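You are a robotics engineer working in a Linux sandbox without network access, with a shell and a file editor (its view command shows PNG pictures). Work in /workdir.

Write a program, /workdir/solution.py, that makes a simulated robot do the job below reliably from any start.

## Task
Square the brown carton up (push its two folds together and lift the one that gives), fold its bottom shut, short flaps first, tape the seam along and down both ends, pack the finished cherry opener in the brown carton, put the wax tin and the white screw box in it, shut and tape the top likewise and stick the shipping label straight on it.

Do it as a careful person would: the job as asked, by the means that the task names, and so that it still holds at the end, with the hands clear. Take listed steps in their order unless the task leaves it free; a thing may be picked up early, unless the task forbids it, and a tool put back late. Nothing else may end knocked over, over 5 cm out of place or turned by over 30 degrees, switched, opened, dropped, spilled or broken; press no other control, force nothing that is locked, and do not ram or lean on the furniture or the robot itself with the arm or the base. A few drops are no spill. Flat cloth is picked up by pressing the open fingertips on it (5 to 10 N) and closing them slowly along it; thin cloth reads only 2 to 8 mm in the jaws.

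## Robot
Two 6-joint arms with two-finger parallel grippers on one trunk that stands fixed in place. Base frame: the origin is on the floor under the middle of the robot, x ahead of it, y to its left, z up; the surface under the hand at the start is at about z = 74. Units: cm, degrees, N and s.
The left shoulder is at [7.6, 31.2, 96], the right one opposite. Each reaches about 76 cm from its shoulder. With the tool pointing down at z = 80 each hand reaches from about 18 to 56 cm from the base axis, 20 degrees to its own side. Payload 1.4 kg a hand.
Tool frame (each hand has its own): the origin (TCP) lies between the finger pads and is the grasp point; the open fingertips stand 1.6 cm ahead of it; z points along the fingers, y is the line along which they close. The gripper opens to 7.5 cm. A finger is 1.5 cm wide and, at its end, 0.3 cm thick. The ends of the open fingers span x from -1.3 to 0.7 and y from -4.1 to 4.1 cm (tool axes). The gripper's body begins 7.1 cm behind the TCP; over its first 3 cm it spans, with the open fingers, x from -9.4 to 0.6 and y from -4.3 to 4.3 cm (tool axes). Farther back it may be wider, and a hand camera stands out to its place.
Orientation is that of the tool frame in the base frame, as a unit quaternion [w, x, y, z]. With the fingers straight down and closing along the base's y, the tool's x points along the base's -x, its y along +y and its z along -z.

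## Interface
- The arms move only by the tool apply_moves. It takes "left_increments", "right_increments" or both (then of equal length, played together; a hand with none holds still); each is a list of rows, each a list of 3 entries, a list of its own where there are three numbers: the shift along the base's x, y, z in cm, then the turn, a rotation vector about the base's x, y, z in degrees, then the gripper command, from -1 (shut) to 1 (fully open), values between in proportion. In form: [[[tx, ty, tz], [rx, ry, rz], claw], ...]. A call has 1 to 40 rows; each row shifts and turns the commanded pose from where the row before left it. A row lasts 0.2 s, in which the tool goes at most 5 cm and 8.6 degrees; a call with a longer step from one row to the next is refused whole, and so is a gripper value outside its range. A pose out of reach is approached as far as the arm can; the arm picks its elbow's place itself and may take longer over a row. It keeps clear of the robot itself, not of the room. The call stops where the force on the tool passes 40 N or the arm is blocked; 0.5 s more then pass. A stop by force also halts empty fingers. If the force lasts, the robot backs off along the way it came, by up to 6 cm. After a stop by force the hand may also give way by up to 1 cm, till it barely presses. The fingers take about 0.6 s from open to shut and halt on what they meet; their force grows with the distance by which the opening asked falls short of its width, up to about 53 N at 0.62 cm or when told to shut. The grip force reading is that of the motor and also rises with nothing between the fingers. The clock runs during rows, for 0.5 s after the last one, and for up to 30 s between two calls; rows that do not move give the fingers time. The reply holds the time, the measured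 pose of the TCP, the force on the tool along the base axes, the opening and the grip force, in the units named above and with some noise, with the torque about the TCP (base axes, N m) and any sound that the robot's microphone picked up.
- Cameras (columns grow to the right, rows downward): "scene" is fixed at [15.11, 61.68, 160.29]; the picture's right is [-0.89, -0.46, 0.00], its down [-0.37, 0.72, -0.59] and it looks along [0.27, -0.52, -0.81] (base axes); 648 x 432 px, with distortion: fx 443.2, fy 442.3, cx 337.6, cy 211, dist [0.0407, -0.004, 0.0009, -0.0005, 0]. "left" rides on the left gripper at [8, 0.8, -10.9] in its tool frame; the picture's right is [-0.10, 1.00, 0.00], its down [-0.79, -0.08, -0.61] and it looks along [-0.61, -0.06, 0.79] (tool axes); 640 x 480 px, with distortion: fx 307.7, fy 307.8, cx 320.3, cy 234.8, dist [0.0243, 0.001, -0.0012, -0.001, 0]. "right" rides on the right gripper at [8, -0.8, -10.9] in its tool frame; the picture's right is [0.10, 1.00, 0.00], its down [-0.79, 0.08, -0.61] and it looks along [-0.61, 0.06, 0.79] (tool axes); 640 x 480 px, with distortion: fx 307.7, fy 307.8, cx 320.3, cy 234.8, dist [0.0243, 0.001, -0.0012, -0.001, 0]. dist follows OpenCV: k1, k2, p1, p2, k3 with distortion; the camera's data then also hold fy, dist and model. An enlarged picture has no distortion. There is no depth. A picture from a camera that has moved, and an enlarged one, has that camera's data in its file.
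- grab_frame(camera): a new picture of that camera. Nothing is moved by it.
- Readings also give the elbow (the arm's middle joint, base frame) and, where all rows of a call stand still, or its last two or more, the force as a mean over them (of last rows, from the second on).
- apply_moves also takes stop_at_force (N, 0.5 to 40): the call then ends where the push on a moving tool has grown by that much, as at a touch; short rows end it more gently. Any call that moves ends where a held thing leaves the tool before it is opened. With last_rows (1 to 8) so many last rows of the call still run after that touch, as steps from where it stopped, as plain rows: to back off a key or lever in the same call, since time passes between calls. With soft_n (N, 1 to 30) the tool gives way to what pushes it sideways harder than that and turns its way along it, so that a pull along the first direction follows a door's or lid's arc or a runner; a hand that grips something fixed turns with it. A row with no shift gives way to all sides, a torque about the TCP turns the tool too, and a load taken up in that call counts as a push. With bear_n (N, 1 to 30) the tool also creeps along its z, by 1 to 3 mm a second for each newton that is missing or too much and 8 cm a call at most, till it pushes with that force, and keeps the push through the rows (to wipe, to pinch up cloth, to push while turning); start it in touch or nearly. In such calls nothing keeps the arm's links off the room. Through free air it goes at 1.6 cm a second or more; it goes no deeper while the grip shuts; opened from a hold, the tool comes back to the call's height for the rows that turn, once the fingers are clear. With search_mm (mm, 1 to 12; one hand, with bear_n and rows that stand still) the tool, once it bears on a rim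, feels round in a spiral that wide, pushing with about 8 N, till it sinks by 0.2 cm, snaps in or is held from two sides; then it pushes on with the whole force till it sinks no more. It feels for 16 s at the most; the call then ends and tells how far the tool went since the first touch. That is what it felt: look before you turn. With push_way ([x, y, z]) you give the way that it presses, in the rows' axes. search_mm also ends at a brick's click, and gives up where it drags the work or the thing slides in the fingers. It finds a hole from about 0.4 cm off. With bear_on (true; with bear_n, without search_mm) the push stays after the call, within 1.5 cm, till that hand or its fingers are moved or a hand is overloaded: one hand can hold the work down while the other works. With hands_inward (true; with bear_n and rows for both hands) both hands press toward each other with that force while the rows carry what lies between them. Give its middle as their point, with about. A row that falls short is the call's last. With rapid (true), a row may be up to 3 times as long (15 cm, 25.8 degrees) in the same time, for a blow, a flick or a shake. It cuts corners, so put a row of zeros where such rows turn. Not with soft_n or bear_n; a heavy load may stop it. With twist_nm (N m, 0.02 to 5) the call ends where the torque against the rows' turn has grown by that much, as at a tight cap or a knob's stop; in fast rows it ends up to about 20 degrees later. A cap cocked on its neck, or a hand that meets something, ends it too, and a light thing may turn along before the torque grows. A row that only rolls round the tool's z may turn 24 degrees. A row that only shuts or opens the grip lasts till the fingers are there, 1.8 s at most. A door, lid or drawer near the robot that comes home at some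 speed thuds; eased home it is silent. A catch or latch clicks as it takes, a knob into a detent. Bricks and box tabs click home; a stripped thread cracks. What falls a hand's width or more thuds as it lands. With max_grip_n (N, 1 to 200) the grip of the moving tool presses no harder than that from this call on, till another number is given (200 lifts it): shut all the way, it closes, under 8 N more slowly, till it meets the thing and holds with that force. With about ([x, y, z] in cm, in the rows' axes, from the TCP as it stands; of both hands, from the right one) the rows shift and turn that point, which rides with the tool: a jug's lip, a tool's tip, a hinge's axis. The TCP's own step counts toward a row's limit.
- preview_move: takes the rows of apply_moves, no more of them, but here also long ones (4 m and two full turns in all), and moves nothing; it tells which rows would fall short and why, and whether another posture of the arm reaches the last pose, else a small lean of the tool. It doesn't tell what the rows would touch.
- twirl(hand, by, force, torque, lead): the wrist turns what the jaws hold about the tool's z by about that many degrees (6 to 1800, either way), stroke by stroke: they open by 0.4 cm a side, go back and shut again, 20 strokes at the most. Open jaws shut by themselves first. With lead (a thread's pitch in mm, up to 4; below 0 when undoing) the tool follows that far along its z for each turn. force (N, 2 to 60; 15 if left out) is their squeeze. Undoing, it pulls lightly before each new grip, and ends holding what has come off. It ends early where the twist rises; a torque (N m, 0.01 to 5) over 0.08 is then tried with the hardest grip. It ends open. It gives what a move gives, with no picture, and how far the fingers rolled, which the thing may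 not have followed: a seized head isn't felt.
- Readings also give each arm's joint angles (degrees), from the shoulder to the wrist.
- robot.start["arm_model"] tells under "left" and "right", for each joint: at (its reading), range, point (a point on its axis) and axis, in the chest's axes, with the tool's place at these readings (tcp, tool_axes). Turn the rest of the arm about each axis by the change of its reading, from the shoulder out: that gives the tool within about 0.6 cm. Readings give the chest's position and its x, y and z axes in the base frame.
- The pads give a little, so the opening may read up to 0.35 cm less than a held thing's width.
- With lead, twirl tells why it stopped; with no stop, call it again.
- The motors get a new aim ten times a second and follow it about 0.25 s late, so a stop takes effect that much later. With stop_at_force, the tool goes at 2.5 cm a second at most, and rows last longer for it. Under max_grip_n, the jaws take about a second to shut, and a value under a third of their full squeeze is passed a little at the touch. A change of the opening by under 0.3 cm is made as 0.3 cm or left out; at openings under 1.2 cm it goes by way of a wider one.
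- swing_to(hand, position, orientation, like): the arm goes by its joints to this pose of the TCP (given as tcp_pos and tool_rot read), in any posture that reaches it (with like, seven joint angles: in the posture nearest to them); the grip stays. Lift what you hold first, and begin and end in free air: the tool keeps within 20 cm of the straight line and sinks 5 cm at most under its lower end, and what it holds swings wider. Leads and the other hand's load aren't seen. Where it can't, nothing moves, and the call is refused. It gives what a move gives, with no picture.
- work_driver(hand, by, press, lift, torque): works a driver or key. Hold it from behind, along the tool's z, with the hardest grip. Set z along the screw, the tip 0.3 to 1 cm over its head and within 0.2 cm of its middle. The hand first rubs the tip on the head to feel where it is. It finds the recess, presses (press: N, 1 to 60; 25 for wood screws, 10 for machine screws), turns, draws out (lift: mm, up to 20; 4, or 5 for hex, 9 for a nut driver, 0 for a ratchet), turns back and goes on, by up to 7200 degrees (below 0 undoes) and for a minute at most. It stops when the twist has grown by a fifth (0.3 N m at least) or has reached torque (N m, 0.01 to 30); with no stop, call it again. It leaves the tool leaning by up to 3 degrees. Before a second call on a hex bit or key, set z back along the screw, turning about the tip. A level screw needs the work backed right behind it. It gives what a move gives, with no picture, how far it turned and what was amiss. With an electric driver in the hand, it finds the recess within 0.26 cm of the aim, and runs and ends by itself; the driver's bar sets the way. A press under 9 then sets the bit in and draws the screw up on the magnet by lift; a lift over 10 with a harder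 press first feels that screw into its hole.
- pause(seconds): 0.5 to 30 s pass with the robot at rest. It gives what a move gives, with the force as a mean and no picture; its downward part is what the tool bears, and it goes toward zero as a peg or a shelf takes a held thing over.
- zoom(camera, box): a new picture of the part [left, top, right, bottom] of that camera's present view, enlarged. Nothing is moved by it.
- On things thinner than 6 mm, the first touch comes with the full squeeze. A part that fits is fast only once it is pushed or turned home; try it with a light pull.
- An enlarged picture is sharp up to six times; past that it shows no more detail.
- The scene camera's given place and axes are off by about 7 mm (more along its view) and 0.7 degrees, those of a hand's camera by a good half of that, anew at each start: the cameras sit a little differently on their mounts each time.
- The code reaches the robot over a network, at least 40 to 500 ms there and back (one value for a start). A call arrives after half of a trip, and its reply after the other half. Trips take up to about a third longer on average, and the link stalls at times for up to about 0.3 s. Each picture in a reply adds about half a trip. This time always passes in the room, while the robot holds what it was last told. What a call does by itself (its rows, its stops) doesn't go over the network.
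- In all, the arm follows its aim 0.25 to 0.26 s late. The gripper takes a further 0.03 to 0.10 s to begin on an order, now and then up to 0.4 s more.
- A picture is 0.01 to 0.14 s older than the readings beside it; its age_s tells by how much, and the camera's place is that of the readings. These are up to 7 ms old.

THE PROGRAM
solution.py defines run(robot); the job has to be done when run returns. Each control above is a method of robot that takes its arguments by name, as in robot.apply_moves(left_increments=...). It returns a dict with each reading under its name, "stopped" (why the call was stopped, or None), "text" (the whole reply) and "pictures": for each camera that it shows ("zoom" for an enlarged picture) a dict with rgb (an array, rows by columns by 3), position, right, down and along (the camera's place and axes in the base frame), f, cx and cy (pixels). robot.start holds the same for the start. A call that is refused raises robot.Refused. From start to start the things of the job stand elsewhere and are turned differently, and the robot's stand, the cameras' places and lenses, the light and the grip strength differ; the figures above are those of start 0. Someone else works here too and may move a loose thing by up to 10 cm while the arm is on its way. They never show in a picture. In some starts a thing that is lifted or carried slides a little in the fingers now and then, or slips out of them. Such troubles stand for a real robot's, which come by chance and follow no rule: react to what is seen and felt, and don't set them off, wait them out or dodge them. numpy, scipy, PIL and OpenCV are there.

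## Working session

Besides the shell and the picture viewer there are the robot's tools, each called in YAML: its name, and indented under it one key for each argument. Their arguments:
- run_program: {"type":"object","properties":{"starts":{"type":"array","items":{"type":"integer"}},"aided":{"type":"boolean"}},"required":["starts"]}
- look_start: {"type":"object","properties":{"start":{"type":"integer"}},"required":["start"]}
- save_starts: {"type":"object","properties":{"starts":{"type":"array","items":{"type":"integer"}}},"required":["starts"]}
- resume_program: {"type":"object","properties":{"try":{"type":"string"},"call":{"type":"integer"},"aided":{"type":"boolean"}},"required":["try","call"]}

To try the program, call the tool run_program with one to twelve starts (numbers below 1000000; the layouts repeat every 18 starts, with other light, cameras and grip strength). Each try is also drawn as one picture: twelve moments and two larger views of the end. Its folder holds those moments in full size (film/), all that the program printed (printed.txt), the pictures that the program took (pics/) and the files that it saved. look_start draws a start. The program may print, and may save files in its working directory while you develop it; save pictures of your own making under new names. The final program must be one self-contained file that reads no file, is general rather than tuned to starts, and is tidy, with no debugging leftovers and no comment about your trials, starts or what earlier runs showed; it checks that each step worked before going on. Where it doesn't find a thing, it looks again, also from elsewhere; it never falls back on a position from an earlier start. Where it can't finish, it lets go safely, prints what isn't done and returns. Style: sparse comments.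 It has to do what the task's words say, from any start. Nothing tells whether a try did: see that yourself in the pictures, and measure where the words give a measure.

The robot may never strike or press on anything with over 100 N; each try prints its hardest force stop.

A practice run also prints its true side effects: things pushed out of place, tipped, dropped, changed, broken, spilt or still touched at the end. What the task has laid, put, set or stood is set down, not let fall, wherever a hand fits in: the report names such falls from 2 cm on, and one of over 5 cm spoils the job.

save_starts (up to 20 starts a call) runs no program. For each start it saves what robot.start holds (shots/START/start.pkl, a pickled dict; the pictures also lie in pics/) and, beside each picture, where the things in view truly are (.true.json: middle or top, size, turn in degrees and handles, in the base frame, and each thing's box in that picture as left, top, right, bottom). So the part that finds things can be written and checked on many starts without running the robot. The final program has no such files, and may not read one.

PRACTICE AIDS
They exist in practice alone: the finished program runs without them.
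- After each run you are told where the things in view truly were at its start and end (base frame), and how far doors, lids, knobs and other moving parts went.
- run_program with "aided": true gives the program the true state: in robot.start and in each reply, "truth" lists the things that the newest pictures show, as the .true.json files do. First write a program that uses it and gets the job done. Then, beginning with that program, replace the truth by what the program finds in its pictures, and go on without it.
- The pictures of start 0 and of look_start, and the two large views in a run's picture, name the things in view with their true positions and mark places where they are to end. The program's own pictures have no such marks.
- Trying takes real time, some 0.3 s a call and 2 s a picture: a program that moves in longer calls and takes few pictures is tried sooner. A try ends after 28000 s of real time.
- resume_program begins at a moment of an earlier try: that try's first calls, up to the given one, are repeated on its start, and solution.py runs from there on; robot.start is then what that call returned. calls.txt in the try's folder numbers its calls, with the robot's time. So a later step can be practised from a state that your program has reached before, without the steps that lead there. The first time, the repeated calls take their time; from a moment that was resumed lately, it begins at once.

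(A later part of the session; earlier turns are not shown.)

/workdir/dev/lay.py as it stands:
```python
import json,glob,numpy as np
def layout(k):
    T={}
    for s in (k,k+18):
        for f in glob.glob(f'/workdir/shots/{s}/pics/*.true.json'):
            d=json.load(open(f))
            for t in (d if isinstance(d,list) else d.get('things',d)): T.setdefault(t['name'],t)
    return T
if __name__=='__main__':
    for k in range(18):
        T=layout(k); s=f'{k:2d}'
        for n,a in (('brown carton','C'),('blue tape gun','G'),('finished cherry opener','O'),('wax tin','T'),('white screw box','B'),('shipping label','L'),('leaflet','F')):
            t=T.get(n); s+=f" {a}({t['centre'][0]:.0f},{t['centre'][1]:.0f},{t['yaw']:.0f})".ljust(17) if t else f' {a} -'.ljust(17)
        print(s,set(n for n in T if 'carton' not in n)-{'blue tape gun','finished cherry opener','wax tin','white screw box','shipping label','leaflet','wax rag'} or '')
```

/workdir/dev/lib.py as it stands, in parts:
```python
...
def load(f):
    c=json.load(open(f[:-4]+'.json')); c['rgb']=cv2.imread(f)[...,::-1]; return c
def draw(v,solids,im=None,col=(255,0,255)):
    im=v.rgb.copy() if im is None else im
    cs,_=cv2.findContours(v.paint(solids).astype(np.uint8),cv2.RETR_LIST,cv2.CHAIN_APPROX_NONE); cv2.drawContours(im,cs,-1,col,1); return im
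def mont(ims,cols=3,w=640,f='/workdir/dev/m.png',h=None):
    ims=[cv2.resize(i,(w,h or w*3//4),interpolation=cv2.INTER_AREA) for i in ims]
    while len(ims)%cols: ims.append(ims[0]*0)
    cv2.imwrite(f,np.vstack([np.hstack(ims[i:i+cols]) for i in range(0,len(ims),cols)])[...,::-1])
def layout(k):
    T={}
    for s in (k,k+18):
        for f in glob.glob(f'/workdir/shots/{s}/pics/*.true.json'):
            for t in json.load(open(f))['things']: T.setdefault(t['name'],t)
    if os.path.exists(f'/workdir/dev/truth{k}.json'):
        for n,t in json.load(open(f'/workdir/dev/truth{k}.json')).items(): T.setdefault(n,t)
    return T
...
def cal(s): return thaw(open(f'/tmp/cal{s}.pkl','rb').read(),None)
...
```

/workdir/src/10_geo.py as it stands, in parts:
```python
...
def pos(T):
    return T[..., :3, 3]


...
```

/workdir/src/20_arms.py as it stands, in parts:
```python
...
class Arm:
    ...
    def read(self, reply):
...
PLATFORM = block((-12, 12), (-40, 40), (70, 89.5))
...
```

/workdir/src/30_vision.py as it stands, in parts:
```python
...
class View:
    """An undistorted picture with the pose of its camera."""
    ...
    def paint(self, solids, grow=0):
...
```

```bash
cd /workdir && dev/py dev/lay.py | cut -c1-260; cat > /tmp/a.py <<'E'
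exec(open('/workdir/dev/lib.py').read())
T=layout(0)
for n,t in T.items(): print(n,{k:v for k,v in t.items() if k not in('name','box')})
E
dev/py /tmp/a.py | cut -c1-420
```

```text
 0 C(45,-2,-88)     G(45,-48,10)     O(47,24,175)     T(68,18,78)      B(70,29,-77)     L(68,-42,-106)   F -              
 1 C(29,5,-83)      G(30,-38,10)     O(27,33,-180)    T(48,42,-175)    B(49,34,23)      L(54,-35,-85)    F(56,8,-89)      
 2 C(46,3,-97)      G(45,-38,10)     O(42,32,-177)    T(61,27,-13)     B(73,37,-45)     L(76,-35,-105)   F(73,-3,-91)     
 3 C(31,-8,-78)     G -              O(32,24,-175)    T(59,26,79)      B(54,17,-101)    L(56,-46,-56)    F(61,-13,-90)    
 4 C(34,-3,-90)     G -              O(34,24,180)     T(63,22,-179)    B(63,31,-32)     L(60,-44,-90)    F(68,-12,-90)    {'disc magnet'}
 5 C(47,12,-93)     G(45,-33,10)     O(44,42,-179)    T(69,30,39)      B(77,39,-104)    L(76,-30,-125)   F -              
 6 C(40,2,-81)      G(40,-38,10)     O(37,37,177)     T(57,32,-9)      B(70,27,-30)     L(64,-37,-98)    F(69,-4,-83)     
 7 C(34,2,-90)      G(35,-43,10)     O(42,32,-2)      T(62,25,-37)     B(54,-6,114)     L(60,-39,-90)    F(68,-7,-90)     
 8 C(31,2,-86)      G(30,-38,10)     O(30,34,179)     T(58,39,-120)    B(52,27,43)      L(62,-35,-93)    F(59,-2,-85)     
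 9 C(40,12,-90)     G(40,-33,10)     O(39,39,180)     T(60,28,12)      B(69,40,-148)    L(64,-29,-90)    F -              
10 C(36,-8,-96)     G(35,-48,10)     O(31,22,-179)    T(50,25,150)     B(63,28,23)      L(65,-46,-81)    F(64,-12,-97)    
11 C(38,3,-77)      G -              O(46,30,179)     T(67,32,132)     B(66,17,-1)      L(77,-39,-85)    F -              
12 C(34,7,-90)      G(35,-38,10)     O(34,34,180)     T(61,24,100)     B(62,38,-37)     L(60,-34,-90)    F(68,-2,-90)     
13 C(40,-3,-90)     G(40,-48,10)     O(39,24,180)     T(59,30,144)     B(59,1,-70)      L(64,-44,-90)    F(73,-12,-90)    
14 C(36,0,-96)      G(40,-43,10)     O(40,31,174)     T(60,29,-141)    B(64,19,111)     L(63,-39,-77)    F(70,-8,-90)     
15 C(42,10,-89)     G(45,-33,10)     O(45,42,179)     T(69,33,88)      B(74,41,-51)     L(69,-33,-74)    F -              
16 C(42,4,-76)      G(40,-38,10)     O(37,38,-179)    T(68,38,-147)    B(57,31,116)     L(72,-36,-66)    F -              
17 C(40,2,-90)      G(40,-43,10)     O(39,29,180)     T(59,36,-170)    B(69,25,140)     L(64,-39,-90)    F -              
brown carton {'centre': [45.0, -1.6, 74.2], 'size': [30.0, 12.1, 0.4], 'yaw': -88.0, 'tilt': 0, 'foot_top_z': [74.0, 74.3]}
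finished cherry opener {'centre': [47.4, 23.9, 76.0], 'size': [28.0, 14.6, 4.1], 'yaw': 175.0, 'tilt': 0, 'foot_top_z': [74.0, 78.1], 'handles': [[44.0, 24.3, 77.2]]}
brown carton inside {'top': [39.5, -1.8, 82.6], 'size': [28.8, 15.3], 'yaw': -88.0}
wax tin {'centre': [67.5, 18.0, 75.1], 'size': [5.0, 5.0, 2.2], 'yaw': 78.0, 'tilt': 0, 'foot_top_z': [74.0, 76.2]}
white screw box {'centre': [69.8, 29.1, 75.0], 'size': [5.5, 4.0, 2.0], 'yaw': -77.0, 'tilt': 0, 'foot_top_z': [74.0, 76.0]}
shipping label {'centre': [68.4, -42.1, 81.5], 'size': [7.6, 11.4, 0.0], 'yaw': -106.0, 'tilt': 0, 'foot_top_z': [81.4, 81.6]}
brown carton back bottom flap {'centre': [35.4, -18.5, 75.1], 'handles': [[32.2, -23.5, 75.1]], 'moves': 'turns', 'axis': [0.04, -1.0, 0.0], 'pivot': [39.6, -18.3, 75.1], 'now': 0.0, 'shut_open': [90.0, 0.0]}
brown carton front bottom flap {'centre': [34.7, -2.0, 74.2], 'handles': [[31.2, 2.7, 74.2]], 'moves': 'turns', 'axis': [-0.04, 1.0, 0.0], 'pivot': [38.9, -1.9, 74.2], 'now': 0.0, 'shut_open': [90.0, 0.0]}
brown carton back wall {'centre': [45.6, -18.1, 75.1], 'moves': 'turns', 'axis': [-1.0, -0.04, 0.0], 'pivot': [46.3, -33.1, 74.9], 'now': 178.0, 'shut_open': [90.0, 0.0]}
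brown carton left bottom flap {'centre': [34.8, 4.7, 74.9], 'handles': [[31.6, 2.0, 74.9]], 'moves': 'turns', 'axis': [0.04, -1.0, 0.03], 'pivot': [39.0, 4.9, 74.9], 'now': 0.0, 'shut_open': [90.0, 0.0]}
brown carton left wall {'centre': [44.7, 5.1, 74.9], 'moves': 'turns', 'axis': [-1.0, -0.04, 0.0], 'pivot': [45.0, -3.1, 75.0], 'now': 2.0, 'shut_open': [90.0, 0.0]}
brown carton back top flap {'centre': [55.9, -17.7, 75.1], 'handles': [[59.2, -17.5, 75.1]], 'moves': 'turns', 'axis': [-0.04, 1.0, 0.0], 'pivot': [51.7, -17.8, 75.1], 'now': 0.0, 'shut_open': [90.0, 0.0]}
wax rag {'centre': [58.5, 54.3, 90.1], 'corners': [[68.6, 64.9, 90.1], [47.7, 64.8, 90.1], [47.8, 44.1, 90.1], [68.7, 44.1, 90.1]], 'top_z': 90.3, 'own_corners': [[47.7, 64.8, 90.1], [47.8, 44.1, 90.1], [68.7, 44.1, 90.1], [68.6, 64.9, 90.1]], 'lies_open': 1.0}
brown carton front top flap {'centre': [55.2, -1.2, 74.2], 'handles': [[58.6, -1.1, 74.2]], 'moves': 'turns', 'axis': [0.04, -1.0, 0.0], 'pivot': [51.0, -1.4, 74.2], 'now': 0.0, 'shut_open': [90.0, 0.0]}
brown carton left top flap {'centre': [54.6, 5.5, 74.9], 'handles': [[57.9, 5.7, 74.9]], 'moves': 'turns', 'axis': [-0.04, 1.0, -0.03], 'pivot': [50.4, 5.4, 74.9], 'now': 0.0, 'shut_open': [90.0, 0.0]}
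blue tape gun {'centre': [45.4, -47.6, 76.9], 'size': [30.7, 12.5, 5.8], 'yaw': 10.0, 'tilt': 0, 'foot_top_z': [74.0, 79.8], 'handles': [[36.5, -50.9, 76.9]]}
leaflet {'centre': [75.7, -9.0, 87.3], 'size': [42.0, 19.3, 26.5], 'yaw': -93.0, 'tilt': 0, 'foot_top_z': [74.0, 100.5], 'call': 26}
brown carton right bottom flap {'centre': [36.1, -25.3, 74.5], 'handles': [[32.6, -22.7, 74.4]], 'moves': 'turns', 'axis': [-0.04, 1.0, -0.03], 'pivot': [40.3, -25.1, 74.5], 'now': -0.0, 'shut_open': [90.0, 0.0], 'call': 32}
glue bottle {'centre': [81.8, 47.0, 98.7], 'size': [6.6, 4.2, 17.5], 'yaw': -90.0, 'tilt': 0, 'foot_top_z': [90.0, 107.5], 'call': 18}
ball-nose bit {'centre': [78.8, 56.3, 94.1], 'size': [0.6, 0.6, 6.6], 'yaw': 0.0, 'tilt': 0, 'foot_top_z': [90.8, 97.4], 'call': 18}
v-groove bit {'centre': [78.8, 58.7, 93.9], 'size': [1.3, 1.3, 6.3], 'yaw': 0.0, 'tilt': 0, 'foot_top_z': [90.8, 97.1], 'call': 18}
bit block {'centre': [78.8, 57.5, 91.5], 'size': [11.0, 4.4, 3.0], 'yaw': -90.0, 'tilt': 0, 'foot_top_z': [90.0, 93.0], 'call': 18}
end mill {'centre': [78.8, 61.1, 94.1], 'size': [0.6, 0.6, 6.6], 'yaw': 0.0, 'tilt': 0, 'foot_top_z': [90.8, 97.4], 'call': 18}
brown carton right wall {'centre': [45.9, -24.9, 74.5], 'moves': 'turns', 'axis': [-1.0, -0.04, 0.0], 'pivot': [45.6, -16.6, 74.3], 'now': 2.0, 'shut_open': [90.0, 0.0], 'call': 22}
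brown carton right top flap {'centre': [55.8, -24.4, 74.5], 'handles': [[59.1, -24.3, 74.5]], 'moves': 'turns', 'axis': [0.04, -1.0, 0.03], 'pivot': [51.6, -24.6, 74.5], 'now': -0.0, 'shut_open': [90.0, 0.0], 'call': 22}
label feeder {'centre': [70.9, -42.8, 77.7], 'size': [12.0, 11.8, 7.5], 'yaw': -106.0, 'tilt': 0, 'foot_top_z': [74.0, 81.5], 'call': 36}
```

```bash
cd /workdir && sed -i 's/^PLATFORM = .*/PLATFORM = block((-12, 16.2), (-42, 42), (81, 89.3))/' src/20_arms.py && cat > /tmp/a.py <<'E'
exec(open('/workdir/dev/lib.py').read())
L=[]
for s in range(36):
    p=load(f'/workdir/shots/{s}/pics/000_scene.png') if os.path.exists(f'/workdir/shots/{s}/pics/000_scene.png') else load(glob.glob(f'/workdir/shots/{s}/pics/*scene.png')[0])
    L.append((s,View(p)))
print([(s,*pos(v.pose).round().astype(int).tolist()) for s,v in L])
E
dev/py /tmp/a.py; cat old/exp10.py | head -30
```

```text
[(0, 15, 62, 160), (1, -5, 83, 126), (2, 16, 6, 181), (3, -10, -26, 215), (4, -24, 122, 206), (5, -3, 108, 215), (6, 15, -2, 179), (7, 1, 28, 211), (8, 3, 1, 149), (9, -7, 21, 213), (10, 12, -5, 184), (11, -45, 149, 222), (12, 10, 29, 181), (13, 19, -1, 183), (14, -40, 158, 226), (15, 16, 18, 184), (16, 6, 47, 169), (17, 16, -24, 178), (18, 22, 55, 169), (19, -33, 106, 209), (20, -17, 82, 225), (21, -4, 45, 168), (22, -6, 29, 213), (23, 23, 82, 139), (24, 19, -12, 179), (25, -9, 31, 210), (26, -10, 82, 119), (27, -11, 108, 219), (28, -19, 111, 199), (29, 18, 22, 179), (30, 11, -12, 185), (31, -25, 96, 135), (32, -10, 73, 112), (33, 1, 32, 214), (34, 18, -3, 184), (35, 19, 27, 177)]
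def run(robot):
    b=boot(robot)
    C=vec(38.35,-0.2,94.6)
    RL=lean('left',70,50,-1)
    def go(v,z,t,F,step=0.7):
        b.move(right=[hold(C+vec(0,v,z),t,F)],left=[push('left',C+vec(0,15.4,-4),RL,(0,-F[1],0),1)],step=step); P=roller(b)
        print('      felt',felt(b.R,P), b.last['text'][-200:] if 'sound' in b.last['text'] or 'tape' in b.last['text'] else '')
    go(-16.6,-6,-10,(0,0,0),2)
    go(-15.3,-6,-10,(0,4,0))
    go(-15.3,-6,-10,(0,13,0))
    shot(b,'a','scene',C+vec(0,-15,0),15);gun(b)
    go(-15.3,-3,-10,(0,13,0))
    go(-15.3,-1.5,-10,(0,10,0))
    shot(b,'a','scene',C+vec(0,-15,0),15);gun(b)
    go(-17,-1,-10,(0,0,0))
    go(-18,4,0,(0,0,0))
    shot(b,'a','scene',C+vec(0,-15,0),15);gun(b)
    go(-26,0,0,(0,0,0))
    shot(b,'a','right')
    print(b.last['text'])
```

```bash
cd /workdir && cat > /tmp/a.py <<'E'
exec(open('/workdir/dev/lib.py').read())
ims=[]
for s in (23,18):
    v=View(load(glob.glob(f'/workdir/shots/{s}/pics/*scene.png')[0])); v.rgb=(255*(v.rgb/255)**.6).astype(np.uint8); ims.append(draw(v,[PLATFORM]))
c=[]
for s in (1,3,10,4):
    j=cal(s)
    for v in j.views:
        a=v.paint([PLATFORM]).mean()
        if a>0.01: c.append((pos(v.pose)[0],a,v))
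c.sort(key=lambda t:-t[0]); print([(round(t[0]),round(t[1],2)) for t in c])
for t in c[:2]:
    v=t[2]; v.rgb=(255*(v.rgb/255)**.6).astype(np.uint8); ims.append(draw(v,[PLATFORM]))
mont(ims,2,600)
E
dev/py /tmp/a.py
```

```text
[(28, np.float64(0.14)), (28, np.float64(0.13)), (27, np.float64(0.15)), (27, np.float64(0.13)), (27, np.float64(0.15)), (27, np.float64(0.15)), (26, np.float64(0.13)), (26, np.float64(0.17)), (25, np.float64(0.02)), (25, np.float64(0.03)), (25, np.float64(0.04)), (25, np.float64(0.02)), (25, np.float64(0.04)), (24, np.float64(0.04)), (23, np.float64(0.07)), (14, np.float64(0.16)), (14, np.float64(0.1)), (14, np.float64(0.18)), (14, np.float64(0.13)), (13, np.float64(0.19)), (13, np.float64(0.21)), (13, np.float64(0.25)), (13, np.float64(0.12)), (13, np.float64(0.21)), (13, np.float64(0.23)), (13, np.float64(0.13)), (13, np.float64(0.19)), (12, np.float64(0.15)), (12, np.float64(0.16)), (12, np.float64(0.17)), (12, np.float64(0.16)), (9, np.float64(0.04)), (8, np.float64(0.05)), (8, np.float64(0.06)), (7, np.float64(0.05)), (7, np.float64(0.08)), (7, np.float64(0.07)), (7, np.float64(0.11)), (7, np.float64(0.09))]
```

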